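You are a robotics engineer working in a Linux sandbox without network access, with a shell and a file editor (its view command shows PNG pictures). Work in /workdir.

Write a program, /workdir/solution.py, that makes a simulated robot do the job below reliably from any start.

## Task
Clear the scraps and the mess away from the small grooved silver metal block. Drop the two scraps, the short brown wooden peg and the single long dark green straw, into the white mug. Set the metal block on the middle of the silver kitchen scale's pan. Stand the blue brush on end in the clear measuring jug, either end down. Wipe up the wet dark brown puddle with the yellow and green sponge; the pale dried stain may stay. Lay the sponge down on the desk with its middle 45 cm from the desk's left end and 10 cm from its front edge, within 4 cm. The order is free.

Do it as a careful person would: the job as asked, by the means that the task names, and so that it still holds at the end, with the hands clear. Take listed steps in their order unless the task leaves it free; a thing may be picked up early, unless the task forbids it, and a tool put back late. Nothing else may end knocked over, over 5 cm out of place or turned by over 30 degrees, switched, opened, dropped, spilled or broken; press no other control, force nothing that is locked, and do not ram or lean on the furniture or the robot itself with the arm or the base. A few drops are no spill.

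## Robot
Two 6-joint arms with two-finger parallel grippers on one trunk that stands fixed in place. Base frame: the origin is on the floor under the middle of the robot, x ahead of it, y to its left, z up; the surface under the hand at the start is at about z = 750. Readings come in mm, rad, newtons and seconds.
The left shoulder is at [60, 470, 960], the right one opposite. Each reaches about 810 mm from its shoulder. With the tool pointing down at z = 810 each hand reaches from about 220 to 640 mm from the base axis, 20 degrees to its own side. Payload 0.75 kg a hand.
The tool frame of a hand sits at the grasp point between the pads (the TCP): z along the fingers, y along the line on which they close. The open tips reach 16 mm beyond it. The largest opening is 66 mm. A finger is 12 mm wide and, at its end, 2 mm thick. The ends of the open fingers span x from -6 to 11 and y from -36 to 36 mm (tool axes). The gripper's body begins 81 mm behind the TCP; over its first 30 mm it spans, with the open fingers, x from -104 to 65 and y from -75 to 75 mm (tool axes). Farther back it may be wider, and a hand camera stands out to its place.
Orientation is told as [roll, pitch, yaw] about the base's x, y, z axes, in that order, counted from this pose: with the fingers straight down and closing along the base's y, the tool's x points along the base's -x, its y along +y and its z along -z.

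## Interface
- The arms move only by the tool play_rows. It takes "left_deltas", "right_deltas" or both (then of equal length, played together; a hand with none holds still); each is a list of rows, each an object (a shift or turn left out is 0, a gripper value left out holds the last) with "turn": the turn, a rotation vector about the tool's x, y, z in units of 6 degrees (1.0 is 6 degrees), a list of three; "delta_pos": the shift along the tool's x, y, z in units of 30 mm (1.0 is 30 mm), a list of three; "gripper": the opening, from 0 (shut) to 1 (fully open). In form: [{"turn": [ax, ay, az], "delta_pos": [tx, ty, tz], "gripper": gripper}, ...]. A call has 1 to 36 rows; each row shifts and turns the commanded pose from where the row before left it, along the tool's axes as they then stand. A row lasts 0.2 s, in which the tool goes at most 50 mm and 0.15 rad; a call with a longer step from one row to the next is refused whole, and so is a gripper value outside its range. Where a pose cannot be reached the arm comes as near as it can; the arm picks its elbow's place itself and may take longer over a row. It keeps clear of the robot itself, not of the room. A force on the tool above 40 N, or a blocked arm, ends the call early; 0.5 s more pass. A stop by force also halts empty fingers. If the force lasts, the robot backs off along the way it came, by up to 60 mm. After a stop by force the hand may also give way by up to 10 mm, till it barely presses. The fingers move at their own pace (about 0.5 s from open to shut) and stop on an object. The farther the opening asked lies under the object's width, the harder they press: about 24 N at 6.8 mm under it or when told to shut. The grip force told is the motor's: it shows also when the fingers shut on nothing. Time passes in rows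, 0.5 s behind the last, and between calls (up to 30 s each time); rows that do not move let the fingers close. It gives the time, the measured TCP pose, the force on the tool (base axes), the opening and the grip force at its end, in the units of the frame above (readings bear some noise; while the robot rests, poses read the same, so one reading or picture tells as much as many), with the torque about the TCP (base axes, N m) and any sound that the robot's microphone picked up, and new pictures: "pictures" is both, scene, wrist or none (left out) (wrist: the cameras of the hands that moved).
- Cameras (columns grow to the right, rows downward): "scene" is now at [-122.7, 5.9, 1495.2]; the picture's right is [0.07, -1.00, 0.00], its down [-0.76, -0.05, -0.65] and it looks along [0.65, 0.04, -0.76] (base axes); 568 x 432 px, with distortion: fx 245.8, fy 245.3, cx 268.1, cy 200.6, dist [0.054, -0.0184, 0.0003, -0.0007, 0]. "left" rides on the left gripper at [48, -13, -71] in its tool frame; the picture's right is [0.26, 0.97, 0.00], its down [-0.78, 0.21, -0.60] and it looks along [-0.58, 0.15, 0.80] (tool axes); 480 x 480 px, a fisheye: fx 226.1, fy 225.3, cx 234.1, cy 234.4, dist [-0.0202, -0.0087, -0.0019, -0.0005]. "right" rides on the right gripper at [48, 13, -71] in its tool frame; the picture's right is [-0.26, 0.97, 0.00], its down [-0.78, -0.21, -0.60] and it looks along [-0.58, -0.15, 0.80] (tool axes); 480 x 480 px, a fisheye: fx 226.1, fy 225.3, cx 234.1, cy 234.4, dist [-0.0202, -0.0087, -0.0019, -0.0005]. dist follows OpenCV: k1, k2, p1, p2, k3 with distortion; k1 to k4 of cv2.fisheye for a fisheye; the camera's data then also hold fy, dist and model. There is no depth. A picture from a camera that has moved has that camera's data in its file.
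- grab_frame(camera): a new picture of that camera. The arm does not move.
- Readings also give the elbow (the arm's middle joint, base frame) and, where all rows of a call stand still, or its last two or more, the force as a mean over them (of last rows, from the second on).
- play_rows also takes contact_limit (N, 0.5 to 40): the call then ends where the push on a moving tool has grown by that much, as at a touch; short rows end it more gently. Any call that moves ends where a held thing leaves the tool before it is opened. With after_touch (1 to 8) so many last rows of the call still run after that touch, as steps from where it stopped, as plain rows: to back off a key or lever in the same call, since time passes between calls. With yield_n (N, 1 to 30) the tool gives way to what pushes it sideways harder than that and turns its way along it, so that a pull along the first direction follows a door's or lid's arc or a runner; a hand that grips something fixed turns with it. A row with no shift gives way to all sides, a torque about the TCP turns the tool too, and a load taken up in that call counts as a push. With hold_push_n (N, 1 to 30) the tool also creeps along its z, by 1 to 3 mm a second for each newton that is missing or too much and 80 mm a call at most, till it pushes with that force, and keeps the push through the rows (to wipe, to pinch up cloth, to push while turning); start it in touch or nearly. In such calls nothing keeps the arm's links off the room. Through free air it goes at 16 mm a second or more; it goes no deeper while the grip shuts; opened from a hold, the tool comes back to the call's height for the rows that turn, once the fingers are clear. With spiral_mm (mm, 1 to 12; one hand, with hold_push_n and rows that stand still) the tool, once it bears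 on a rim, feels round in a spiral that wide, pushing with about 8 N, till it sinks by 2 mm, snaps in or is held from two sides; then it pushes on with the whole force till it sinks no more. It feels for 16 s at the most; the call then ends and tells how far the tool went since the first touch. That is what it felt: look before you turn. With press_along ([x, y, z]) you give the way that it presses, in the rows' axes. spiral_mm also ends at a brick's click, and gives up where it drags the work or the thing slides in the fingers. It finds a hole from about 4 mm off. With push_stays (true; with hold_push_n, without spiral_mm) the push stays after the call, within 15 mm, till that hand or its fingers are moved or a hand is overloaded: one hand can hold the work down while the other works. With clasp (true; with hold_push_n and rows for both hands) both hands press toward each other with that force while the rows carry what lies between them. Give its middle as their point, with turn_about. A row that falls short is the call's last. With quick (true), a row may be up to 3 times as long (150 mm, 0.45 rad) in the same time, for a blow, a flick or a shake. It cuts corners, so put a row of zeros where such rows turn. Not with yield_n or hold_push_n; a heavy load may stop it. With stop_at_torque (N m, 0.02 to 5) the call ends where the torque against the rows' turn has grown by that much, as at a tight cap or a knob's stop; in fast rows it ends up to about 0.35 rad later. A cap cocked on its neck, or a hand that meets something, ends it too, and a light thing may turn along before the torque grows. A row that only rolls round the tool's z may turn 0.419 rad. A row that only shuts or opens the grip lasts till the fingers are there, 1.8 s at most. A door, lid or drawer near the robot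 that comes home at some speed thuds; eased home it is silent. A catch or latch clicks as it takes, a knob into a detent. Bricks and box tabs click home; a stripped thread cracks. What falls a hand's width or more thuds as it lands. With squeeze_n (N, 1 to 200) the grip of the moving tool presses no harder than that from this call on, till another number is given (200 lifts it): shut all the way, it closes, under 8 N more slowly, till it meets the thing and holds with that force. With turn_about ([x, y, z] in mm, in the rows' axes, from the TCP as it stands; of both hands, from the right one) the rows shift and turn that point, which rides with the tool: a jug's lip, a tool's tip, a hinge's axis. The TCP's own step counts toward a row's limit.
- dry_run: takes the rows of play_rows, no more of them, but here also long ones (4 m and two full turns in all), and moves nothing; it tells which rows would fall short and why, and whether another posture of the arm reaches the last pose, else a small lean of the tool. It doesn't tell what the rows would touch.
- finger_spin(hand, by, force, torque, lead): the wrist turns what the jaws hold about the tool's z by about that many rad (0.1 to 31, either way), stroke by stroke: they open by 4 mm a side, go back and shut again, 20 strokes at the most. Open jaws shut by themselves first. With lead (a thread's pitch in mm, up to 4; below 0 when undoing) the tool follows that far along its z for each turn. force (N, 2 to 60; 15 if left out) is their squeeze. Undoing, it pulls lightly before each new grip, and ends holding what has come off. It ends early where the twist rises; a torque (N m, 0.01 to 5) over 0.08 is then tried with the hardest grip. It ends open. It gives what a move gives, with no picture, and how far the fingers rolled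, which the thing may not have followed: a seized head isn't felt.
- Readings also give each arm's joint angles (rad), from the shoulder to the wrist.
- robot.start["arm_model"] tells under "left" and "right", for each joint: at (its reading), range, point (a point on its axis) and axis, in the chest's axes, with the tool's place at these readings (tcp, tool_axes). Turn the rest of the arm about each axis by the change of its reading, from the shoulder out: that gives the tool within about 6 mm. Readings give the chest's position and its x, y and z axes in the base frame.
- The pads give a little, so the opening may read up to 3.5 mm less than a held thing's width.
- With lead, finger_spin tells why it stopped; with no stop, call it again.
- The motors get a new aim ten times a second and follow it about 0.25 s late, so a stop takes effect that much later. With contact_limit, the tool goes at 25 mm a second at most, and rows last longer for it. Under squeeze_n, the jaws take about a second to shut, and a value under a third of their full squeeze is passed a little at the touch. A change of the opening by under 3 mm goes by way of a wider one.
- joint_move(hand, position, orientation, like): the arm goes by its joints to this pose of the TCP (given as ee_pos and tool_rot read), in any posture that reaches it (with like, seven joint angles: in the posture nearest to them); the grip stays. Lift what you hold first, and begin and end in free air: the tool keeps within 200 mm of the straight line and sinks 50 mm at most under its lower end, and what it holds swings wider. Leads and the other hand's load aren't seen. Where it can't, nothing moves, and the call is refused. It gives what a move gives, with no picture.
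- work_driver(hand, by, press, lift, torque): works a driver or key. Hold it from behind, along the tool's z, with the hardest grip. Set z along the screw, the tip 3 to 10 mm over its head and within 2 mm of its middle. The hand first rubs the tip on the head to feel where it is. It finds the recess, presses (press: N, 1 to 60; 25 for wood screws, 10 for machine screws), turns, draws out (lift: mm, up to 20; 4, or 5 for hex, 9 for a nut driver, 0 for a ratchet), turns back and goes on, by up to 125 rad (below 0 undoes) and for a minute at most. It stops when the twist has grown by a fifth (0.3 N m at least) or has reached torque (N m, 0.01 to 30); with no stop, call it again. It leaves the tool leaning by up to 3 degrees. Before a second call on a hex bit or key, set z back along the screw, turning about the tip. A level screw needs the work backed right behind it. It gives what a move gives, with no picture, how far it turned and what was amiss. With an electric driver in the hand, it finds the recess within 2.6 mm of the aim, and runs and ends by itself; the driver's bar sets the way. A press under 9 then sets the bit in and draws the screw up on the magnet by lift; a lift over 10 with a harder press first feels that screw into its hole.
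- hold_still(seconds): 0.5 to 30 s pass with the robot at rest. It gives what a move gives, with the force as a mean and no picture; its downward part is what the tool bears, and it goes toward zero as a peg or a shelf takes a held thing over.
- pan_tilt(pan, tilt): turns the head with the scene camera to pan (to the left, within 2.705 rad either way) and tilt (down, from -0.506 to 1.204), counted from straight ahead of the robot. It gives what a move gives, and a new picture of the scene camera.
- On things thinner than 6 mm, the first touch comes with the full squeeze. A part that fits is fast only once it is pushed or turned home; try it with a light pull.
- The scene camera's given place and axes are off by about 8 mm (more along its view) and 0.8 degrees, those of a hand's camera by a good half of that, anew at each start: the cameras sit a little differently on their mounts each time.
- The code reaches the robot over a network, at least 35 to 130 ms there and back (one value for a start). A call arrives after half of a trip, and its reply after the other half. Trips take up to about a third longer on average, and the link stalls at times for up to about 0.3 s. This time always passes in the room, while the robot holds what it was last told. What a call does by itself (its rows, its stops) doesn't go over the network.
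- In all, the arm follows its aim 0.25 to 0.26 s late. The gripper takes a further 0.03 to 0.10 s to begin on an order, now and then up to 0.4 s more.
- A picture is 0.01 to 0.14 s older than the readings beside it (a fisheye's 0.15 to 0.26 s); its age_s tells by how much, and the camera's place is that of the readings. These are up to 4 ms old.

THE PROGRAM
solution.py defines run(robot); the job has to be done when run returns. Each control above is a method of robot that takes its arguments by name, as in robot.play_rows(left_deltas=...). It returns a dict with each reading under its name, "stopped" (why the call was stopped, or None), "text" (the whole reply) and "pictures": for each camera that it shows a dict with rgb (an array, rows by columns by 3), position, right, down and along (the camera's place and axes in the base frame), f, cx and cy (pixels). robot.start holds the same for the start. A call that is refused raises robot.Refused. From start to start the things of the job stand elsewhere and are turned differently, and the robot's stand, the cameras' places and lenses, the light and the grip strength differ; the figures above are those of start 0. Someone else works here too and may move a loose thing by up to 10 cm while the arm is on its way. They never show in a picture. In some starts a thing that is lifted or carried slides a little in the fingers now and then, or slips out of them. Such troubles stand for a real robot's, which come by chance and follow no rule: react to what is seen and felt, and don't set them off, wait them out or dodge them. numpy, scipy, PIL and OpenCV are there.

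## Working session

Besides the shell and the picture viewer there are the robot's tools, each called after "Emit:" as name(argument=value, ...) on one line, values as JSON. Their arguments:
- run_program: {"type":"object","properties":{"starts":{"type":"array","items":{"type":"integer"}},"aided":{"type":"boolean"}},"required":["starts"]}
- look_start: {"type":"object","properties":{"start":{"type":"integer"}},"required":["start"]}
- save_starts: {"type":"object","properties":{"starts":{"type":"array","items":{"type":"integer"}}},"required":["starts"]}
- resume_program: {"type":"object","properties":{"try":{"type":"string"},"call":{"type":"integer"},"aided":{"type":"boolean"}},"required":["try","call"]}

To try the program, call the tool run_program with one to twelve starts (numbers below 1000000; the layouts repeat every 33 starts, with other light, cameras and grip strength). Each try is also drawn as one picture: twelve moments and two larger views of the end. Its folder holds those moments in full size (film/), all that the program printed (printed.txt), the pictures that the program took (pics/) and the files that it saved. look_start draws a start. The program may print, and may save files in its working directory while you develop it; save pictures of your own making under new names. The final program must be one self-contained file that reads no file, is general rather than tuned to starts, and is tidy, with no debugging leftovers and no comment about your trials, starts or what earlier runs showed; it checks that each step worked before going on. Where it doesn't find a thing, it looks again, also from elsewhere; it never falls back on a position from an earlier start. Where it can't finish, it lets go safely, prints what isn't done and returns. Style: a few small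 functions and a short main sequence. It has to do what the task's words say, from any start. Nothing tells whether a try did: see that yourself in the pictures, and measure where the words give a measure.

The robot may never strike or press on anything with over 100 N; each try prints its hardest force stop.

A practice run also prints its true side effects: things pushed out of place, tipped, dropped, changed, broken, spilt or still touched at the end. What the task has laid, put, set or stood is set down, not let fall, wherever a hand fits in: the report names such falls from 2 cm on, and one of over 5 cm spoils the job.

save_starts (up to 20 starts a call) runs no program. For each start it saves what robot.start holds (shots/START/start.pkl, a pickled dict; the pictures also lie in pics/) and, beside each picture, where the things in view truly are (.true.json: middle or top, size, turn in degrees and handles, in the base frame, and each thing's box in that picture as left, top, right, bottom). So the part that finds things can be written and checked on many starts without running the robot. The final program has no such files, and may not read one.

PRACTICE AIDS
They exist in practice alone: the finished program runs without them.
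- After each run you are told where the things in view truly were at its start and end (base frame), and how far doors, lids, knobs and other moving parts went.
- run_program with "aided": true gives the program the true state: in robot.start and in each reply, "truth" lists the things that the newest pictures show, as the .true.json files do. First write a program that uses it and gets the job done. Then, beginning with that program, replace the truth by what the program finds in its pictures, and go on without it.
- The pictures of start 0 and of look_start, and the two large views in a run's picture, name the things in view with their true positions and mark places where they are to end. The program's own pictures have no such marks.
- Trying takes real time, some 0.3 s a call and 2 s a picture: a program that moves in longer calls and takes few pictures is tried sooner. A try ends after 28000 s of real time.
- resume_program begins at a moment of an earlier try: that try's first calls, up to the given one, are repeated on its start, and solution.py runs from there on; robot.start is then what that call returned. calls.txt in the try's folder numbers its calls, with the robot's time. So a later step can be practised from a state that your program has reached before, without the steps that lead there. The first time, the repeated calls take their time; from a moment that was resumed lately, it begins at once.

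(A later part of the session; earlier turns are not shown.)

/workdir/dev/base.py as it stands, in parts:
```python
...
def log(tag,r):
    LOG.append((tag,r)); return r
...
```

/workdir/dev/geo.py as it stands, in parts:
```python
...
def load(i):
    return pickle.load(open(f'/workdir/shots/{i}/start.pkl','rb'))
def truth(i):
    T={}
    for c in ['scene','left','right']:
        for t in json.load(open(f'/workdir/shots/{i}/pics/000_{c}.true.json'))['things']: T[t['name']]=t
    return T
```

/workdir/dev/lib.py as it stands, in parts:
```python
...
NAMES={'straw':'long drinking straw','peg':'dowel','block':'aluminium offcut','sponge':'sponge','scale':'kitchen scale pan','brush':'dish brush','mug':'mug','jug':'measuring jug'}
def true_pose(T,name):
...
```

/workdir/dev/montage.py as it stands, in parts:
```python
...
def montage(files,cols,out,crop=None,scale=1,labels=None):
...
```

```bash
cd /workdir; ls; ls dev src runs; cat src/a_head.py; cat src/b_see.py
```

```text
dev
pics
runs
shots
solution.py
src
start0
view
dev:
align.py
align2.py
base.py
chk1.py
chk2.py
chk3.py
chk4.py
chk5.py
chk6.py
exp1.py
exp2.py
exp3.py
geo.py
kin.py
lib.py
montage.py
poses.pkl
ref.pkl
t_scene.py

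runs:
003_start0
004_start0
004_start11
004_start12
004_start2
004_start5
004_start7
005_start0

src:
a_head.py
b_see.py
"""Tidies the desk: scraps into the mug, block onto the scale, puddle wiped, sponge laid down, brush into the jug.

The head camera finds the things and checks each result; a hand's own camera guides the last
centimetres.  Lengths are in mm and angles in degrees, in the base frame, unless told otherwise.
"""
from collections import namedtuple

import cv2
import numpy as np
from scipy import ndimage
from scipy.spatial.transform import Rotation

DESK = 750.0
UP = np.array([0.0, 0.0, 1.0])
WORK_AREA = ((190, 720), (-330, 590))


def ramp(value, low, high):
    """0 at low, 1 at high, and straight in between."""
    return np.clip((value - low) / (high - low), 0, 1)


def heading(angle):
    return np.array([np.cos(np.radians(angle)), np.sin(np.radians(angle)), 0.0])


def bearing(vector):
    return np.degrees(np.arctan2(vector[1], vector[0]))


def wrap(angle, period=360):
    return (angle + period / 2) % period - period / 2


def gap(a, b):
    """The level distance of two points."""
    return np.hypot(a[0] - b[0], a[1] - b[1])


def grid(*axes):
    """Every combination of the given values, one a row."""
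    return np.stack(np.meshgrid(*axes, indexing="ij"), -1).reshape(-1, len(axes)).astype(float)


# ---------------------------------------------------------------- seeing

class View:
    """A picture with its camera, and maps that tell how each pixel's colour differs from the desk's."""

    def __init__(self, picture):
        self.camera = picture
        self.position = np.array(picture["position"], float)
        self.axes = np.array([picture[axis] for axis in ("right", "down", "along")], float)
        self.close = picture["model"] == "fisheye"
        logs = np.log(picture["rgb"].astype(np.float32) + 10)
        red, green, blue = np.moveaxis(logs - self.desk_colour(logs), -1, 0)
        cool, light, leafy = blue - red, (red + green + blue) / 3, green - (red + blue) / 2
        lit = ramp(light, -1.1, -0.7)
        self.maps = {
            "light": light,
            "cool": cool,
            "wood": ramp(cool, 0.4, 0.1) * ramp(leafy, 0.25, 0.15) * lit,
            "grey": ramp(cool, 0.05, 0.45) * ramp(cool, 1.0, 0.8) * ramp(leafy, 0.25, 0.15) * lit,
            "green": ramp(green - red, 0.2, 0.8) * ramp(leafy, 0.05, 0.2),
            "blue": ramp(cool, 0.55, 1.15) * ramp(leafy, 0.15, 0.05) * ramp(blue, -1.0, -0.6),
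            "wet": ramp(red - green, 0.2, 0.45) * ramp(cool, -0.2, -0.5),
            "haze": np.clip(cool, -0.05, 0.25),
            "dark": ramp(red, 0, -1.6),
            "brown": ramp(blue, 0.1, -0.9),
            "shine": ramp(blue, -0.6, 0.5),
        }

    def desk_colour(self, logs):
        points = grid(np.arange(270, 650, 8), np.arange(-300, 450, 8), [DESK])
        colours = np.stack([self.sample(logs[..., i], points) for i in range(3)], -1)
        colours = colours[colours[:, 0] > np.percentile(colours[:, 0], 97) - 0.6]
        warmth = colours[:, 0] - colours[:, 2]
        return np.median(colours[abs(warmth - np.percentile(warmth, 75)) < 0.12], 0).astype(np.float32)

    def project(self, points):
        """The pixel columns and rows of points."""
        x, y, z = np.moveaxis((points - self.position) @ self.axes.T, -1, 0).astype(np.float32)
        k = [float(value) for value in self.camera["dist"]]
        radius = np.hypot(x, y) + 1e-6
        if self.close:
            angle = np.arctan2(radius, z)
            a2 = np.minimum(angle, 1.4) ** 2
            scale = angle * (1 + a2 * (k[0] + a2 * (k[1] + a2 * (k[2] + a2 * k[3])))) / radius
        else:
            z = np.maximum(z, 1)
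            a2 = np.minimum(radius / z, 1.6) ** 2
            scale = (1 + a2 * (k[0] + a2 * (k[1] + a2 * k[4]))) / z
        return self.camera["cx"] + self.camera["f"] * scale * x, self.camera["cy"] + self.camera["fy"] * scale * y

    def sample(self, image, points):
        """The values of an image, or of the map of that name, where points show in it."""
        image = self.maps[image] if isinstance(image, str) else image
        columns, rows = self.project(points)
        return ndimage.map_coordinates(image, [rows, columns], order=1, mode="constant")


Found = namedtuple("Found", "at angle score")
Model = namedtuple("Model", "height step period seed score least")


def circle(radius, z=0.0, count=24):
    return np.array([radius * heading(angle) + z * UP for angle in np.arange(count) * 360 / count])


def outline(length, width, margins, corner=8.0, count=5):
    """Points along a rectangle's four sides, so far outside it as each of the margins tells."""
    along, across = (np.linspace(corner - size / 2, size / 2 - corner, count) for size in (length, width))
    margins = np.array(margins, float)
    return np.vstack([grid(along, side * (width / 2 + margins), [0]) for side in (1, -1)]
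                     + [grid(side * (length / 2 + margins), across, [0]) for side in (1, -1)])


def edge_contrast(probe, cue, length, width, corner):
    margins = np.array([1.0, 3.0, 6.0])
    return (probe(cue, outline(length, width, -margins, corner)).mean(-1)
            - probe(cue, outline(length, width, margins, corner)).mean(-1))


def ridge(probe, cue, length, width, count):
    """How well a rod of that size stands out, along all its length and no farther."""
    def relief(along):
        middle = sum(probe(cue, grid(along, [y], [0])) for y in (-width / 4, 0, width / 4)) / 3
        return middle - np.maximum(*(probe(cue, grid(along, [y], [0])) for y in (-width / 2 - 5, width / 2 + 5)))
    body = np.sort(relief(np.linspace(2 - length / 2, length / 2 - 2, count)), -1)
    beyond = relief([side * (length / 2 + extra) for side in (1, -1) for extra in (2, 6, 12)])
    return (body.mean(-1) + body[:, count // 4]) / 2 - 0.5 * np.maximum(beyond, 0).mean(-1)


def straw_score(probe):
    return ridge(probe, "dark", 123, 5, 20) * probe("wood", grid(np.linspace(-55, 55, 6), [-12, 12], [0])).mean(-1)


def peg_score(probe):
    warm = -probe("cool", grid([-16, -8, 0, 8, 16], [0], [0])).mean(-1)
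    around = np.sort(probe("dark", outline(49, 9, [11], 0, 4)), -1)[:, :-4]
    return ridge(probe, "brown", 49, 8, 12) * ramp(warm, -0.15, 0.05) - 0.5 * (around[:, -1] - around[:, 0])


def block_score(probe):
    """The cut face: a bright cross with arrow heads, dark grooves between its arms, and desk around it."""
    quarter = lambda points: np.vstack([np.array(points, float) @ turn_about_z(a).T for a in (0, 90, 180, 270)])
    metal = quarter([(6, 6, 0), (10, 10, 0), (14, 14, 0), (17, 17, 0), (17.3, 11, 0), (11, 17.3, 0), (3.5, 3.5, 0)])
    grooves = quarter([(10, 0, 0), (12, 4, 0), (12, -4, 0), (15, 0, 0)])
    pattern = probe("shine", metal).mean(-1) - probe("shine", grooves).mean(-1)
    grey = probe("grey", metal).mean(-1) - probe("grey", outline(38, 38, [12], -4, 4)).mean(-1)
    return np.minimum(pattern + 0.1, 2 * grey) + 0.3 * (pattern + grey)


def sponge_score(probe):
    return edge_contrast(probe, "green", 90, 60, 9)


def scale_score(probe):
    return edge_contrast(probe, "grey", 220, 170, 18) * ramp(probe("grey", grid([-60, 0, 60], [-45, 0, 45], [0])).mean(-1), 0, 0.5)


def brush_score(probe):
    """The origin is the middle of the brush; its head lies toward +x and higher than the handle's end."""
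    inside = np.array([(x, y, BRUSH_RISE(x)) for x in (-120, -110, -80, -50, -20, 10, 40, 70) for y in (-4, 4)], float)
    beside = np.array([(x, y, BRUSH_RISE(x)) for x in (-110, -80, -50, -20, 10, 40, 65) for y in (-17, 17)]
                      + [(-131, 0, -8), (-138, 0, -8)], float)
    head = [102, 0, BRUSH_RISE(102)]
    return (2 * (probe("blue", inside).mean(-1) - probe("blue", beside).mean(-1))
            + probe("blue", circle(15, count=10) + head).mean(-1) - probe("blue", circle(28, count=10) + head)[:, [0, 1, 2, 3, 7, 8, 9]].mean(-1)) / 3


def BRUSH_RISE(x):
    return np.interp(x, [-125, -65, 20, 100], [-10, -7, 2, 11])


def mug_score(probe):
    """The rim: a white ring that is brighter than the inner wall, on a white body."""
    rim, wall = probe("light", circle(37)), probe("light", circle(30))
    white = probe("grey", np.vstack([circle(36, count=12), circle(24, -45, 8), circle(24, -85, 8)])).mean(-1)
    ring = np.clip(rim - wall, -0.2, 0.25).mean(-1) + np.clip(probe("shine", circle(37)) - probe("shine", circle(43)), -0.3, 0.3).mean(-1)
    return ring * white ** 2


def jug_score(probe):
    """The outline of the clear cone, inside which the desk looks a little grey."""
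    contrast = lambda inner, outer: (probe("haze", inner, facing=True) - probe("haze", outer, facing=True)).mean(-1)
    flank = lambda side, extra: np.array([(0, side * (JUG_RADIUS(z) + e), z) for z in np.linspace(5, 110, 8) for e in extra])
    foot = lambda extra: np.array([(JUG_RADIUS(0) + e) * heading(a) for a in np.linspace(120, 240, 7) for e in extra])
    parts = np.array([contrast(flank(1, [-3, -7]), flank(1, [3, 7])), contrast(flank(-1, [-3, -7]), flank(-1, [3, 7])),
                      contrast(foot([-4, -9]), foot([4, 9]))])
    return (parts.mean(0) + parts.min(0)) / 2


def JUG_RADIUS(z):
    return 47 + 13 * z / 145


def puddle_score(probe):
    return probe("wet", np.vstack([circle(8, count=6), circle(16, count=12), circle(22, count=12)])).mean(-1)


def corner_score(probe):
    """The desk's front left corner; the desk lies toward +x and -y."""
    edges = lambda margins: np.vstack([grid(np.linspace(20, 400, 12), margins, [0]),
                                       grid(-np.array(margins), np.linspace(-700, -20, 12), [0])])
    return probe("wood", edges([-2, -5, -10])).mean(-1) - probe("wood", edges([2, 5, 10])).mean(-1)


MODELS = {
    "straw": Model(3, 3, 180, ("dark", 0.3, 1), straw_score, 0.1),
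    "peg": Model(5, 3, 180, ("brown", 0.2, 1), peg_score, 0.06),
    "block": Model(20, 3, 90, ("grey", 0.1, 1), block_score, 0.15),
    "sponge": Model(32, 5, 180, ("green", 0.3, 1), sponge_score, 0.25),
    "scale": Model(18, 6, 180, ("grey", 0.4, 1), scale_score, 0.2),
    "brush": Model(25, 5, 360, ("blue", 0.3, 1), brush_score, 0.35),
    "mug": Model(94, 3, 0, ("wood", 0, 0.7), mug_score, 0.1),
    "jug": Model(0, 4, 0, ("haze", 0.03, 0.24), jug_score, 0.03),
    "puddle": Model(1, 3, 0, ("wet", 0.2, 1), puddle_score, 0.3),
}


def turn_about_z(angle):
    return Rotation.from_euler("z", angle, degrees=True).as_matrix()


def rate(view, model, poses):
    """The model's score at each pose (x, y, z, angle)."""
    def probe(cue, points, facing=False):
        away = poses[:, :2] - view.position[:2]
        angle = (np.arctan2(away[:, 1], away[:, 0]) if facing else np.radians(poses[:, 3]))[:, None]
        x, y, z = np.asarray(points, float).T
        turned = np.broadcast_arrays(x * np.cos(angle) - y * np.sin(angle), x * np.sin(angle) + y * np.cos(angle), z)
        return view.sample(cue, poses[:, None, :3] + np.stack(turned, -1))
    return model.score(probe)


def refine(view, model, pose, turn, depth):
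    """Climbs to the best pose near the given one; depth is the first step along the line of sight."""
    steps = np.arange(-2, 3)
    for shrink in (1, 0.6, 0.35, 0.2, 0.1):
        sight = (pose[:3] - view.position) / (pose[2] - view.position[2])
        moves = grid(steps * model.step / 2, steps * model.step / 2, steps * turn if turn else [0], steps * depth if depth else [0]) * shrink
        poses = pose + np.c_[moves[:, :2], 0 * moves[:, 0], moves[:, 2]] + np.outer(moves[:, 3], [*sight, 0])
        scores = rate(view, model, poses)
        pose = poses[scores.argmax()]
    return Found(pose[:3], pose[3], scores.max())


def find(view, name, near=None, radius=130, depth=0, height=None):
    """Where the thing shows best, in the work area or around near; None if it shows nowhere."""
    model = MODELS[name]
    area = WORK_AREA if near is None else [(near[i] - radius, near[i] + radius) for i in (0, 1)]
    places = grid(*(np.arange(*span, model.step) for span in area), [DESK + model.height if height is None else height])
    cue, low, high = model.seed
    seeds = view.sample(cue, places)
    places = places[(seeds >= low) & (seeds <= high)]
    if not len(places):
        return None
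    turn = {"straw": 6, "brush": 5, "scale": 6}.get(name, 15) if model.period else 0
    angles = np.arange(0, model.period, turn) if turn else [0]
    poses = np.vstack([np.c_[places, np.full(len(places), angle)] for angle in angles])
    scores = np.concatenate([rate(view, model, part) for part in np.array_split(poses, len(poses) // 5000 + 1)])
    best = []
    for _ in range(3):
        pose = poses[scores.argmax()]
        best.append(refine(view, model, pose, turn / 3, depth))
        scores[np.hypot(*(poses[:, :2] - pose[:2]).T) < 20] = -1
    found = max(best, key=lambda candidate: candidate.score)
    return found
```

```bash
cd /workdir; cat dev/base.py; cat dev/kin.py; cat dev/lib.py; cat dev/geo.py; cat dev/t_scene.py; cat dev/montage.py
```

```text
import numpy as np, cv2, pickle, time
from scipy.spatial.transform import Rotation as Rot
R0=np.diag([-1.,1,-1])
def rot_of(rpy): return Rot.from_euler('xyz',rpy).as_matrix()@R0
def pose(r,h): return np.array(r[h+'_ee_pos'],float),rot_of(r[h+'_tool_rot'])
def down(yaw=0,lean=0):
    return Rot.from_euler('z',yaw,degrees=True).as_matrix()@Rot.from_euler('y',-lean,degrees=True).as_matrix()@R0
def rows_between(p0,Ra,p1,Rb,step=30,astep=0.12):
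    rv=Rot.from_matrix(Ra.T@Rb).as_rotvec()
    n=int(max(1,np.ceil(np.linalg.norm(p1-p0)/step),np.ceil(np.linalg.norm(rv)/astep)))
    rows=[];R=Ra
    for i in range(n):
        rows.append({'turn':list(np.degrees(rv/n)/6),'delta_pos':list(R.T@(p1-p0)/n/30)})
        R=R@Rot.from_rotvec(rv/n).as_matrix()
    return rows
LOG=[]
def log(tag,r):
    LOG.append((tag,r)); return r
def save(): pickle.dump(LOG,open('log.pkl','wb'))
np.set_printoptions(precision=1,suppress=True,linewidth=200)
class Hand:
    def __init__(s,robot,h):
        s.robot,s.h=robot,h; s.r=robot.start; s.p,s.R=pose(s.r,h)
    def go(s,p1,R1=None,pic='none',step=30,grip=None,tag='go',still=0,**k):
        p1=np.array(p1,float); R1=s.R if R1 is None else R1
        rows=rows_between(s.p,s.R,p1,R1,step)
        if grip is not None: rows[0]['gripper']=grip
        rows+=[{}]*still
        for i in range(0,len(rows),36):
            s.r=s.robot.play_rows(**{s.h+'_deltas':rows[i:i+36]},pictures=pic if i+36>=len(rows) else 'none',**k)
        s.p,s.R=p1,R1
        s.r['cmd']=(s.h,p1,R1); log(tag,s.r)
        q,Q=pose(s.r,s.h)
        if tag!="go" or s.r["stopped"]: print(s.r["t"],s.h,tag,'cmd',p1,'err',q-p1,np.degrees(Rot.from_matrix(Q@R1.T).as_rotvec()),s.r['stopped'],s.r[s.h+'_wrist_force'],s.r[s.h+'_grip_width'],s.r[s.h+'_grip_force'])
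        return s.r
def things(r): return {t['name']:t for t in r['truth']}
import numpy as np
from scipy.spatial.transform import Rotation as Rot
class Kin:
    def __init__(s,start,h):
        m=start['arm_model'][h]; s.J=[i for i in range(7) if m['range'][i][1]>m['range'][i][0]]
        c=np.array(start['chest position'])
        s.at=np.array(m['at'])[s.J]; s.pt=np.array(m['point'])[s.J]+c; s.ax=np.array(m['axis'])[s.J]; s.ax/=np.linalg.norm(s.ax,axis=1)[:,None]
        s.rng=np.array(m['range'])[s.J]; s.tcp=np.array(m['tcp'])+c; s.R=np.array(m['tool_axes']).T
        u,_,v=np.linalg.svd(s.R); s.R=u@v
    def fk(s,q):
        R=np.eye(3);t=np.zeros(3);A=[];P=[]
        for i in range(6):
            A.append(R@s.ax[i]);P.append(R@s.pt[i]+t)
            Ri=Rot.from_rotvec(s.ax[i]*(q[i]-s.at[i])).as_matrix()
            t=t+R@(s.pt[i]-Ri@s.pt[i]);R=R@Ri
        p=R@s.tcp+t;A=np.array(A);P=np.array(P)
        return p,R@s.R,np.vstack([np.cross(A,p-P).T,A.T])
    def ik(s,p,R,q):
        q=np.array(q,float)
        for _ in range(50):
            pp,RR,J=s.fk(q); e=np.r_[p-pp,200*Rot.from_matrix(R@RR.T).as_rotvec()]
            if np.linalg.norm(e)<0.01: break
            J=J*np.array([1,1,1,200,200,200])[:,None]
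            q+=np.clip(np.linalg.solve(J.T@J+4*np.eye(6),J.T@e),-.3,.3)
        return q,np.linalg.norm(e)
import glob,sys,os,pickle,time
os.chdir('/workdir'); sys.path.insert(0,'/workdir/dev')
import geo
from montage import montage
for f in sorted(glob.glob('/workdir/src/*.py')): exec(compile(open(f).read(),f,'exec'))
np.set_printoptions(precision=1,suppress=True,linewidth=220)
NAMES={'straw':'long drinking straw','peg':'dowel','block':'aluminium offcut','sponge':'sponge','scale':'kitchen scale pan','brush':'dish brush','mug':'mug','jug':'measuring jug'}
def true_pose(T,name):
    if name=='puddle': return np.array(T['desk front strip']['top'])-[340,-450,0]+[280,280,0],0
    if name=='corner': return np.array(T['desk front strip']['top'])-[340,-450,0]+[210,500,0],0
    t=T[NAMES[name]]; c=np.array(t.get('centre',t.get('top')),float); a=t.get('yaw',0)
    if name in('straw','peg'): a+=90
    if name=='scale': c=c-[18,0,0]; a=0
    if name=='mug': c=c-19*heading(a)
    if name=='jug': c=c-14.5*heading(a)
    if name=='sponge':
        k=np.array(t['corners']); d=k[1]-k[0]; a=bearing(d)+(0 if np.hypot(*d[:2])>75 else 90)
    return c,a
import numpy as np, cv2, json, pickle
def project(cam,P):
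    P=np.asarray(P,float)
    d=P-np.asarray(cam['position'],float)
    x=d@np.asarray(cam['right']);y=d@np.asarray(cam['down']);z=d@np.asarray(cam['along'])
    k=cam['dist']
    if cam['model']=='fisheye':
        r=np.hypot(x,y)+1e-9; th=np.arctan2(r,z)
        td=th*(1+k[0]*th**2+k[1]*th**4+k[2]*th**6+k[3]*th**8)
        u,v=td*x/r,td*y/r
    else:
        a,b=x/z,y/z; r2=a*a+b*b
        g=1+k[0]*r2+k[1]*r2**2+k[4]*r2**3
        u=a*g+2*k[2]*a*b+k[3]*(r2+2*a*a); v=b*g+k[2]*(r2+2*b*b)+2*k[3]*a*b
    return np.stack([cam['cx']+cam['f']*u,cam['cy']+cam['fy']*v],-1)
def topview(cam,z=750,x=(180,720),y=(-300,620),res=1.0):
    xs=np.arange(x[1],x[0],-res); ys=np.arange(y[1],y[0],-res)
    X,Y=np.meshgrid(xs,ys,indexing='ij')
    uv=project(cam,np.stack([X,Y,np.full_like(X,z)],-1)).astype(np.float32)
    return cv2.remap(cam['rgb'],uv[...,0],uv[...,1],cv2.INTER_CUBIC)
def load(i):
    return pickle.load(open(f'/workdir/shots/{i}/start.pkl','rb'))
def truth(i):
    T={}
    for c in ['scene','left','right']:
        for t in json.load(open(f'/workdir/shots/{i}/pics/000_{c}.true.json'))['things']: T[t['name']]=t
    return T
from lib import *
from multiprocessing import Pool
names=sys.argv[2:] or list(MODELS)
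def one(i):
    T=geo.truth(i); v=View(geo.load(i)['pictures']['scene']); out={}
    for n in dict.fromkeys(['sponge','puddle','straw','scale']+names):
        t=time.time(); f=find(v,n) if n in names else find(v,n,true_pose(T,n)[0],35); c,a=true_pose(T,n)
        out[n]=(np.r_[(f.at-c)[:2],wrap(f.angle-a,MODELS[n].period or 1e-9),f.score,time.time()-t,c[:2]] if f else np.full(7,np.nan))
    # remove the camera's own error with a similarity fitted to four landmarks
    K=np.array([out[n] for n in('sponge','puddle','straw','scale')]); z=K[:,5]+1j*K[:,6]; w=K[:,0]+1j*K[:,1]
    A=np.c_[z,np.ones(4)]; s=np.linalg.lstsq(A,w,rcond=None)[0]
    for n in out:
        e=out[n][0]+1j*out[n][1]-(s[0]*(out[n][5]+1j*out[n][6])+s[1]); out[n]=np.r_[e.real,e.imag,out[n][2:5],out[n][:2]]
    return out
ids=list(range(int(sys.argv[1])))
with Pool(2) as p: R=p.map(one,ids)
for n in names:
    E=np.array([r[n] for r in R]); bad=~(np.hypot(E[:,0],E[:,1])<15); G=E[~bad]
    print(f'{n:7s} mean',G[:,:3].mean(0),'sd',G[:,:3].std(0),'max',abs(G[:,:3]).max(0),'raw max',abs(G[:,5:]).max(0),'score %.2f/%.2f/%.2f'%(G[:,3].min(),np.median(G[:,3]),G[:,3].max()),'t %.1f'%G[:,4].mean(),'BAD',[(i,int(E[i,0]),int(E[i,1]),round(float(E[i,3]),2)) for i in np.where(bad)[0].tolist() if E[i,0]==E[i,0]][:12],bad.sum())
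import sys,cv2,numpy as np
def montage(files,cols,out,crop=None,scale=1,labels=None):
    ims=[]
    for i,f in enumerate(files):
        im=cv2.imread(f) if isinstance(f,str) else f
        if crop: im=im[crop[1]:crop[3],crop[0]:crop[2]]
        im=cv2.resize(im,None,fx=scale,fy=scale,interpolation=cv2.INTER_CUBIC)
        if labels: cv2.putText(im,str(labels[i]),(4,16),0,0.55,(0,255,255),2)
        ims.append(im)
    while len(ims)%cols: ims.append(np.zeros_like(ims[0]))
    cv2.imwrite(out,np.vstack([np.hstack(ims[i:i+cols]) for i in range(0,len(ims),cols)]))
```

View /workdir/start0/pics/000_scene.png

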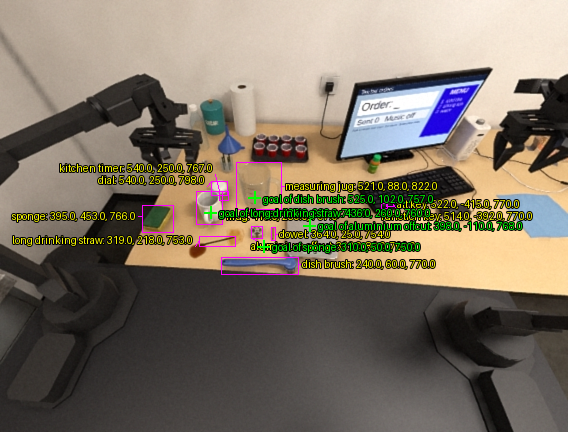

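```bash
cd /workdir; cat dev/exp2.py; cat dev/align2.py; python -c "
import pickle,numpy as np
L=pickle.load(open('runs/004_start0/log.pkl','rb'))
for i,(t,r) in enumerate(L):
    print(i,t,list(r.get('pictures',{}).keys()),np.round(r['cmd'][1]) if 'cmd' in r else '', r['cmd'][0] if 'cmd' in r else '')
"
```

```text
def run(robot):
    r=log('start',robot.start); T=things(r)
    o=np.array(T['desk front strip']['top'])-[340,-450,750]
    L,Rr=Hand(robot,'left'),Hand(robot,'right')
    Rr.go([250,-450,1100],down(0))
    L.go([250,600,1050],down(0))
    log('scene',robot.pan_tilt(pan=0.3,tilt=0.9))
    for p,yaw,lean in [([330,200,980],0,0),([330,200,900],0,0),([330,200,900],-45,0),([300,180,900],-90,0),([300,140,920],-135,0),([330,150,930],45,0),
                       ([330,120,880],-45,0),([320,130,840],-45,0),([350,60,900],-45,0),([350,60,850],-45,20),([300,150,950],-60,25),([300,150,950],-60,-20),([260,330,920],-60,0),([330,200,900],0,0)]:
        L.go(np.array(p)+o+[0,0,25],down(yaw,lean))
        L.go(np.array(p)+o,down(yaw,lean),'wrist',still=1)
    L.go([250,600,1050],down(0))
    for p,yaw,lean in [([340,-30,950],45,0),([330,0,900],60,0),([330,0,860],90,0),([330,0,900],0,0),([340,60,880],60,20)]:
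        Rr.go(np.array(p)+o+[0,0,25],down(yaw,lean))
        Rr.go(np.array(p)+o,down(yaw,lean),'wrist',still=1)
    save()
import sys; sys.path.insert(0,'/workdir/dev')
from align import *
from scipy.spatial import cKDTree
# edge model (start-0 desk frame): points, tangents, channel, sign
def seg(a,b,n,z): 
    t=np.linspace(0,1,n)[:,None]; a=np.r_[a,z];b=np.r_[b,z]; return a+t*(b-a),np.tile((b-a)/np.linalg.norm(b-a),(n,1))
def contour_from_ref():
    c=pickle.load(open('/workdir/dev/ref.pkl','rb'))
    im=topview(c,z=751,x=(240,330),y=(230,330),res=.25).astype(float)
    m=(im[...,1]<125).astype(np.uint8); m=cv2.morphologyEx(m,cv2.MORPH_OPEN,cv2.getStructuringElement(2,(41,41)))
    k=max(cv2.findContours(m,0,1)[0],key=len)[:,0].astype(float); k=gaussian_filter(k,(6,0),mode='wrap')
    P=np.c_[330-k[:,1]*.25,330-k[:,0]*.25,np.full(len(k),751)]; T=np.roll(P,-3,0)-np.roll(P,3,0); T/=np.linalg.norm(T,axis=1)[:,None]
    return P[::20],T[::20]
PUD=contour_from_ref()
def rect(c,yaw,sx,sy,z,n,inset=0.):
    a=np.radians(yaw);u=np.array([np.cos(a),np.sin(a)]);v=np.array([-u[1],u[0]]);c=np.array(c[:2],float);o=[]
    for (d,e,s,t) in((u,v,sx,sy),(v,-u,sy,sx),(-u,-v,sx,sy),(-v,u,sy,sx)):
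        o.append(seg(c+d*s/2-e*(t/2-inset),c+d*s/2+e*(t/2-inset),n,z))
    return o
def model(T,o):
    M=[]
    def add(ps,w,kind): M.append((ps[0],ps[1],np.full(len(ps[0]),w),np.full(len(ps[0]),kind)))
    sh=lambda ps:(ps[0]+o,ps[1])
    add(sh(seg((210,490),(210,-250),60,750)),1,0); add(sh(seg((220,500),(600,500),30,750)),1,0)
    for s in rect((380,-110),0,220,170,768,14,14): add(sh(s),1,0)
    add(sh(PUD),.7,2)
    u=np.array([np.cos(np.radians(110)),np.sin(np.radians(110))]); add(sh(seg([319,218]-u*55,[319,218]+u*30,14,753)),1,1)
    e=np.array([319,218])-u*61; v=np.array([u[1],-u[0]]); add(sh(seg(e-v*.5,e+v*.5,5,754)),1,3)
    b=T['aluminium offcut']
    for s in rect(b['centre'],b['yaw'],38,38,770,2,5): add(s,2,4)
    s=T['sponge']; k=np.array(s['corners'])[:,:2]; d=k[1]-k[0]; L=np.linalg.norm(d)
    for s in rect(s['centre'],np.degrees(np.arctan2(d[1],d[0])),*((90,60) if L>75 else (60,90)),782,5,12): add(s,.5,5)
    return [np.concatenate([m[i] for m in M]) for i in range(4)]
def solve(c,hand,T,o,x0=None):
    P,Tg,W,K=model(T,o); rgb=c['rgb'].astype(float); l=np.log(rgb+12)
    ch={0:l[...,0]-l[...,2],1:l[...,0],2:l[...,1],3:l[...,0],4:l[...,2],5:l[...,1]-l[...,0]}
    bad=fingers(c,hand); x=np.zeros(6) if x0 is None else x0
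    for it,R in enumerate((26,18,12,7,4,3,2.5)):
        k=moved(c,x); uv=project(k,P); t=project(k,P+Tg)-uv; t/=np.linalg.norm(t,axis=1)[:,None]; n=np.c_[-t[:,1],t[:,0]]
        ok=(uv>2).all(1)&(uv<477).all(1); ok[ok]&=bad[uv[ok,1].astype(int),uv[ok,0].astype(int)]==0
        if it<3: ok&=(K!=4)&(K!=3)
        s=np.arange(-R,R+.01,.25); S=uv[:,None]+s[None,:,None]*n[:,None]; off=np.zeros(len(P)); st=np.zeros(len(P))
        for kind in ch:
            i=K==kind; im=gaussian_filter(ch[kind],.8)
            f=lambda d:map_coordinates(im,[(S[i]+d*n[i,None])[...,1],(S[i]+d*n[i,None])[...,0]],order=1)
            g=np.minimum(f(5),f(-5))-f(0) if kind==1 else np.abs(f(1)-f(-1))
            if kind==1: g=gaussian_filter(g,(0,4))
            g=g*(1-map_coordinates(bad.astype(float),[S[i][...,1],S[i][...,0]],order=0,cval=1))
            j=g.argmax(1); off[i]=s[j]; st[i]=g.max(1)*((j>0)&(j<len(s)-1))
        ok&=st>.12; tgt=uv+off[:,None]*n
        f=lambda x:np.r_[(((project(moved(c,x),P[ok])-tgt[ok])*n[ok]).sum(1)*W[ok]),x[:3]/(4 if it<2 else 30),x[3:]/10]
        r=least_squares(f,x,loss='cauchy',f_scale=max(.4,R/8)); x=r.x
    e=np.abs(r.fun[:-6]); cov=np.linalg.inv(r.jac.T@r.jac)
    return x,(e<.8).sum(),len(e),np.sqrt(np.diag(cov))*.4
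if __name__=='__main__':
    out=[]
    for d in sys.argv[1:]:
        L=pickle.load(open(f'runs/{d}/log.pkl','rb')); T=things(L[0][1]); o=np.array(T['desk front strip']['top'])-[340,-450,750]
        for t,r in L[2:]:
            if 'cmd' not in r or not r.get('pictures'): continue
            h=r['cmd'][0]; c=r['pictures'][h]; x,g,n,sd=solve(c,h,T,o)
            p,R=pose(r,h); Q=Rot.from_rotvec(np.radians(x[3:])).as_matrix(); dt=c['position']+x[:3]+Q@(p-c['position'])-p
            q=np.array(r[h+'_joint angles']); az=-q[0] if h=='left' else q[0]; A=Rot.from_euler('z',-az).as_matrix()
            out.append((d,h,q,p,R,x,dt,g,n,sd))
            if '-q' not in d: print(d[4:],h[0],'roll%5.0f'%np.degrees(q[6]),'tcp(rad,tan,z)',A@dt,'rot',A@x[3:],'tool',R.T@dt,g,n,'sd',sd[[0,2,3]].round(1))
    pickle.dump(out,open('dev/poses.pkl','wb'))
0 start ['scene', 'right', 'left']  
1 go [] [ 250. -450. 1100.] right
2 go [] [ 250.  600. 1050.] left
3 scene ['scene']  
4 go [] [ 330.  200. 1005.] left
5 go ['left'] [330. 200. 980.] left
6 go [] [330. 200. 925.] left
7 go ['left'] [330. 200. 900.] left
8 go [] [330. 200. 925.] left
9 go ['left'] [330. 200. 900.] left
10 go [] [300. 180. 925.] left
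11 go ['left'] [300. 180. 900.] left
12 go [] [300. 140. 945.] left
13 go ['left'] [300. 140. 920.] left
14 go [] [330. 150. 955.] left
15 go ['left'] [330. 150. 930.] left
16 go [] [330. 120. 905.] left
17 go ['left'] [330. 120. 880.] left
18 go [] [320. 130. 865.] left
19 go ['left'] [320. 130. 840.] left
20 go [] [350.  60. 925.] left
21 go ['left'] [350.  60. 900.] left
22 go [] [350.  60. 875.] left
23 go ['left'] [350.  60. 850.] left
24 go [] [300. 150. 975.] left
25 go ['left'] [300. 150. 950.] left
26 go [] [300. 150. 975.] left
27 go ['left'] [300. 150. 950.] left
28 go [] [260. 330. 945.] left
29 go ['left'] [260. 330. 920.] left
30 go [] [330. 200. 925.] left
31 go ['left'] [330. 200. 900.] left
32 go [] [ 250.  600. 1050.] left
33 go [] [340. -30. 975.] right
34 go ['right'] [340. -30. 950.] right
35 go [] [330.   0. 925.] right
36 go ['right'] [330.   0. 900.] right
37 go [] [330.   0. 885.] right
38 go ['right'] [330.   0. 860.] right
39 go [] [330.   0. 925.] right
40 go ['right'] [330.   0. 900.] right
41 go [] [340.  60. 905.] right
42 go ['right'] [340.  60. 880.] right
```

```bash
cd /workdir; python -c "
import sys; sys.path.insert(0,'dev')
import pickle,numpy as np
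from montage import montage
L=pickle.load(open('runs/004_start0/log.pkl','rb'))
ims=[list(L[i][1]['pictures'].values())[0]['rgb'][...,::-1].copy() for i in (7,19,23,29,36,42)]
montage(ims,3,'view/m.png')
import cv2
cv2.imwrite('view/s.png',cv2.resize(L[3][1]['pictures']['scene']['rgb'][80:330,120:480,::-1],None,fx=3,fy=3,interpolation=cv2.INTER_CUBIC))
"
```

```text
(no output)
```

View /workdir/view/m.png

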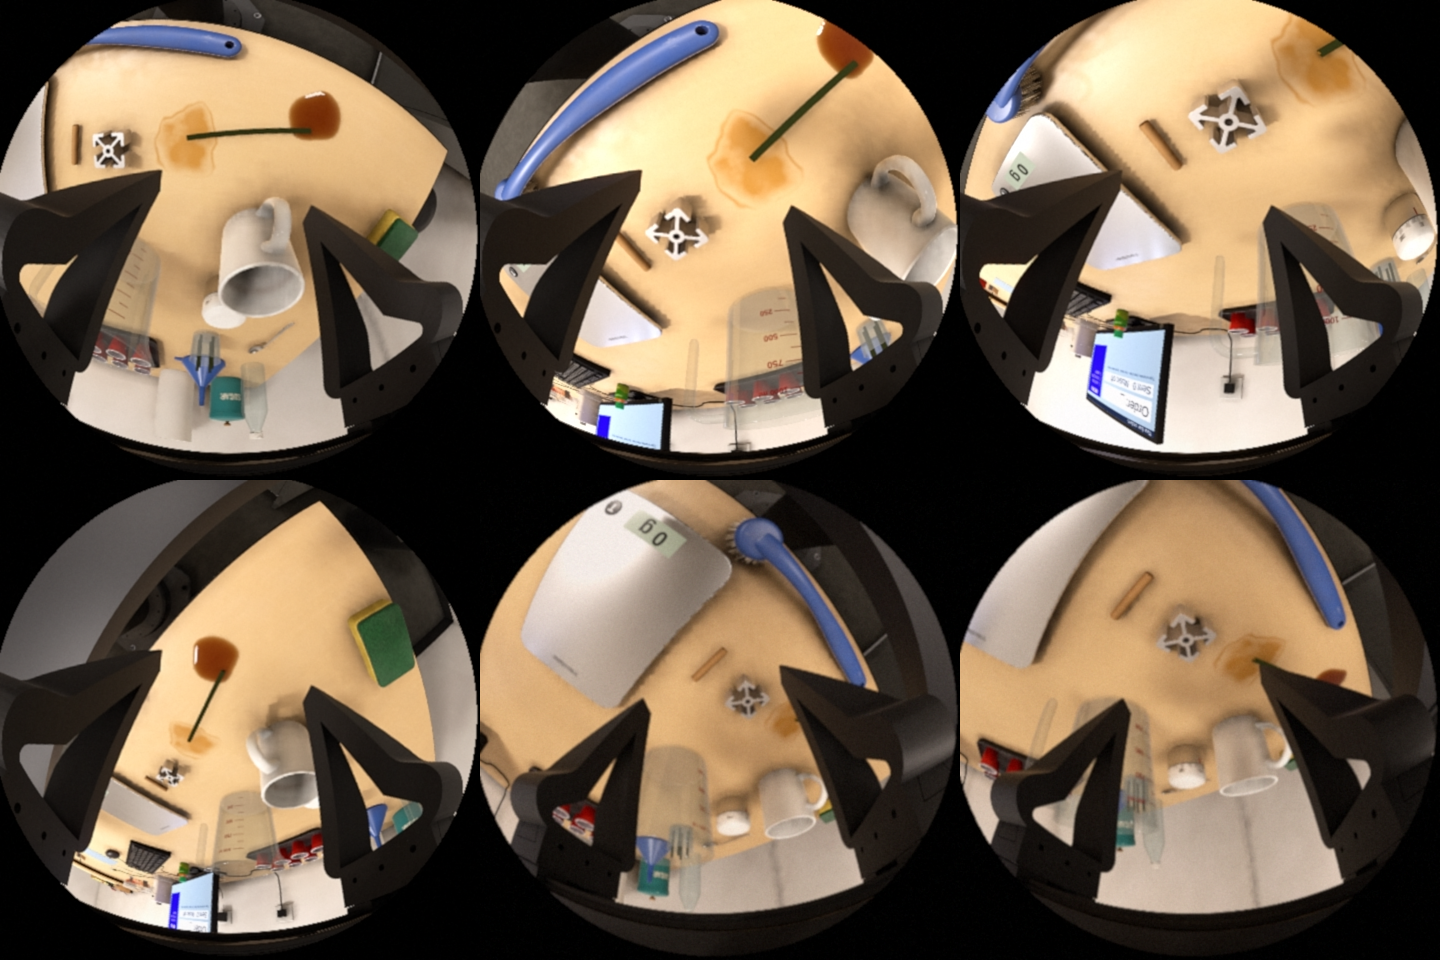

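View /workdir/view/s.png

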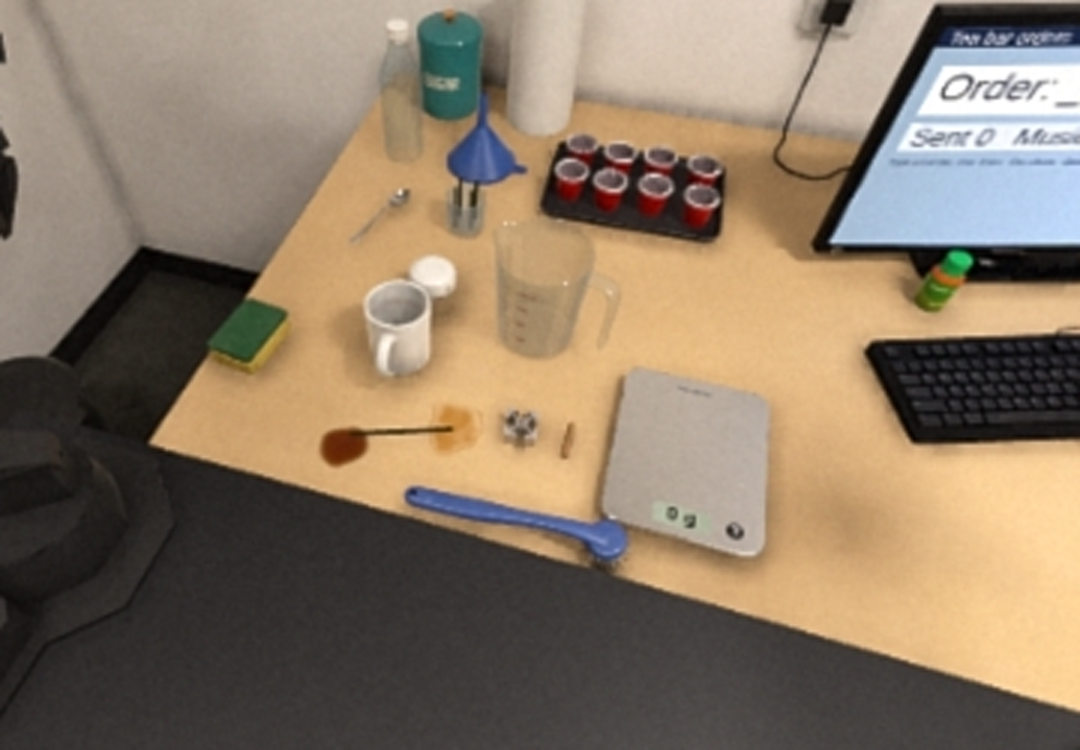

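```bash
cd /workdir/dev; cat > chk7.py <<'E'
from lib import *
s=geo.load(0); m=s['arm_model']['left']
print({k:np.round(v,3).tolist() for k,v in m.items()} if isinstance(m,dict) else m)
Ls,Rs=np.array([60,470]),np.array([60,-470])
for i in range(33):
    T=geo.truth(i); P={n:true_pose(T,n) for n in list(NAMES)+['corner','puddle']}
    d=lambda n,s:int(gap(P[n][0],s))
    mug=T['mug']; 
    print(i,(P['corner'][0][:2]-[210,500]).astype(int),'blockR',d('block',Rs),'L',d('block',Ls),'mug',d('mug',Ls),'jug',d('jug',Ls),'sponge',d('sponge',Ls),'| mug-puddle',int(gap(P['mug'][0],P['puddle'][0])),'mug-jug',int(gap(P['mug'][0],P['jug'][0])),'block-jug',int(gap(P['block'][0],P['jug'][0])),'block-mug',int(gap(P['block'][0],P['mug'][0])),'block-peg',int(gap(P['block'][0],P['peg'][0])),'peg-jug',int(gap(P['jug'][0],P['peg'][0])),'mugyaw',int(mug['yaw']),'jugyaw',int(T['measuring jug']['yaw']))
E
python chk7.py
```

```text
Traceback (most recent call last):
  File "/workdir/dev/chk7.py", line 3, in <module>
    print({k:np.round(v,3).tolist() for k,v in m.items()} if isinstance(m,dict) else m)
             ~~~~~~~~^^^^^
numpy._core._exceptions._UFuncOutputCastingError: Cannot cast ufunc 'multiply' output from dtype('float64') to dtype('bool') with casting rule 'same_kind'
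```

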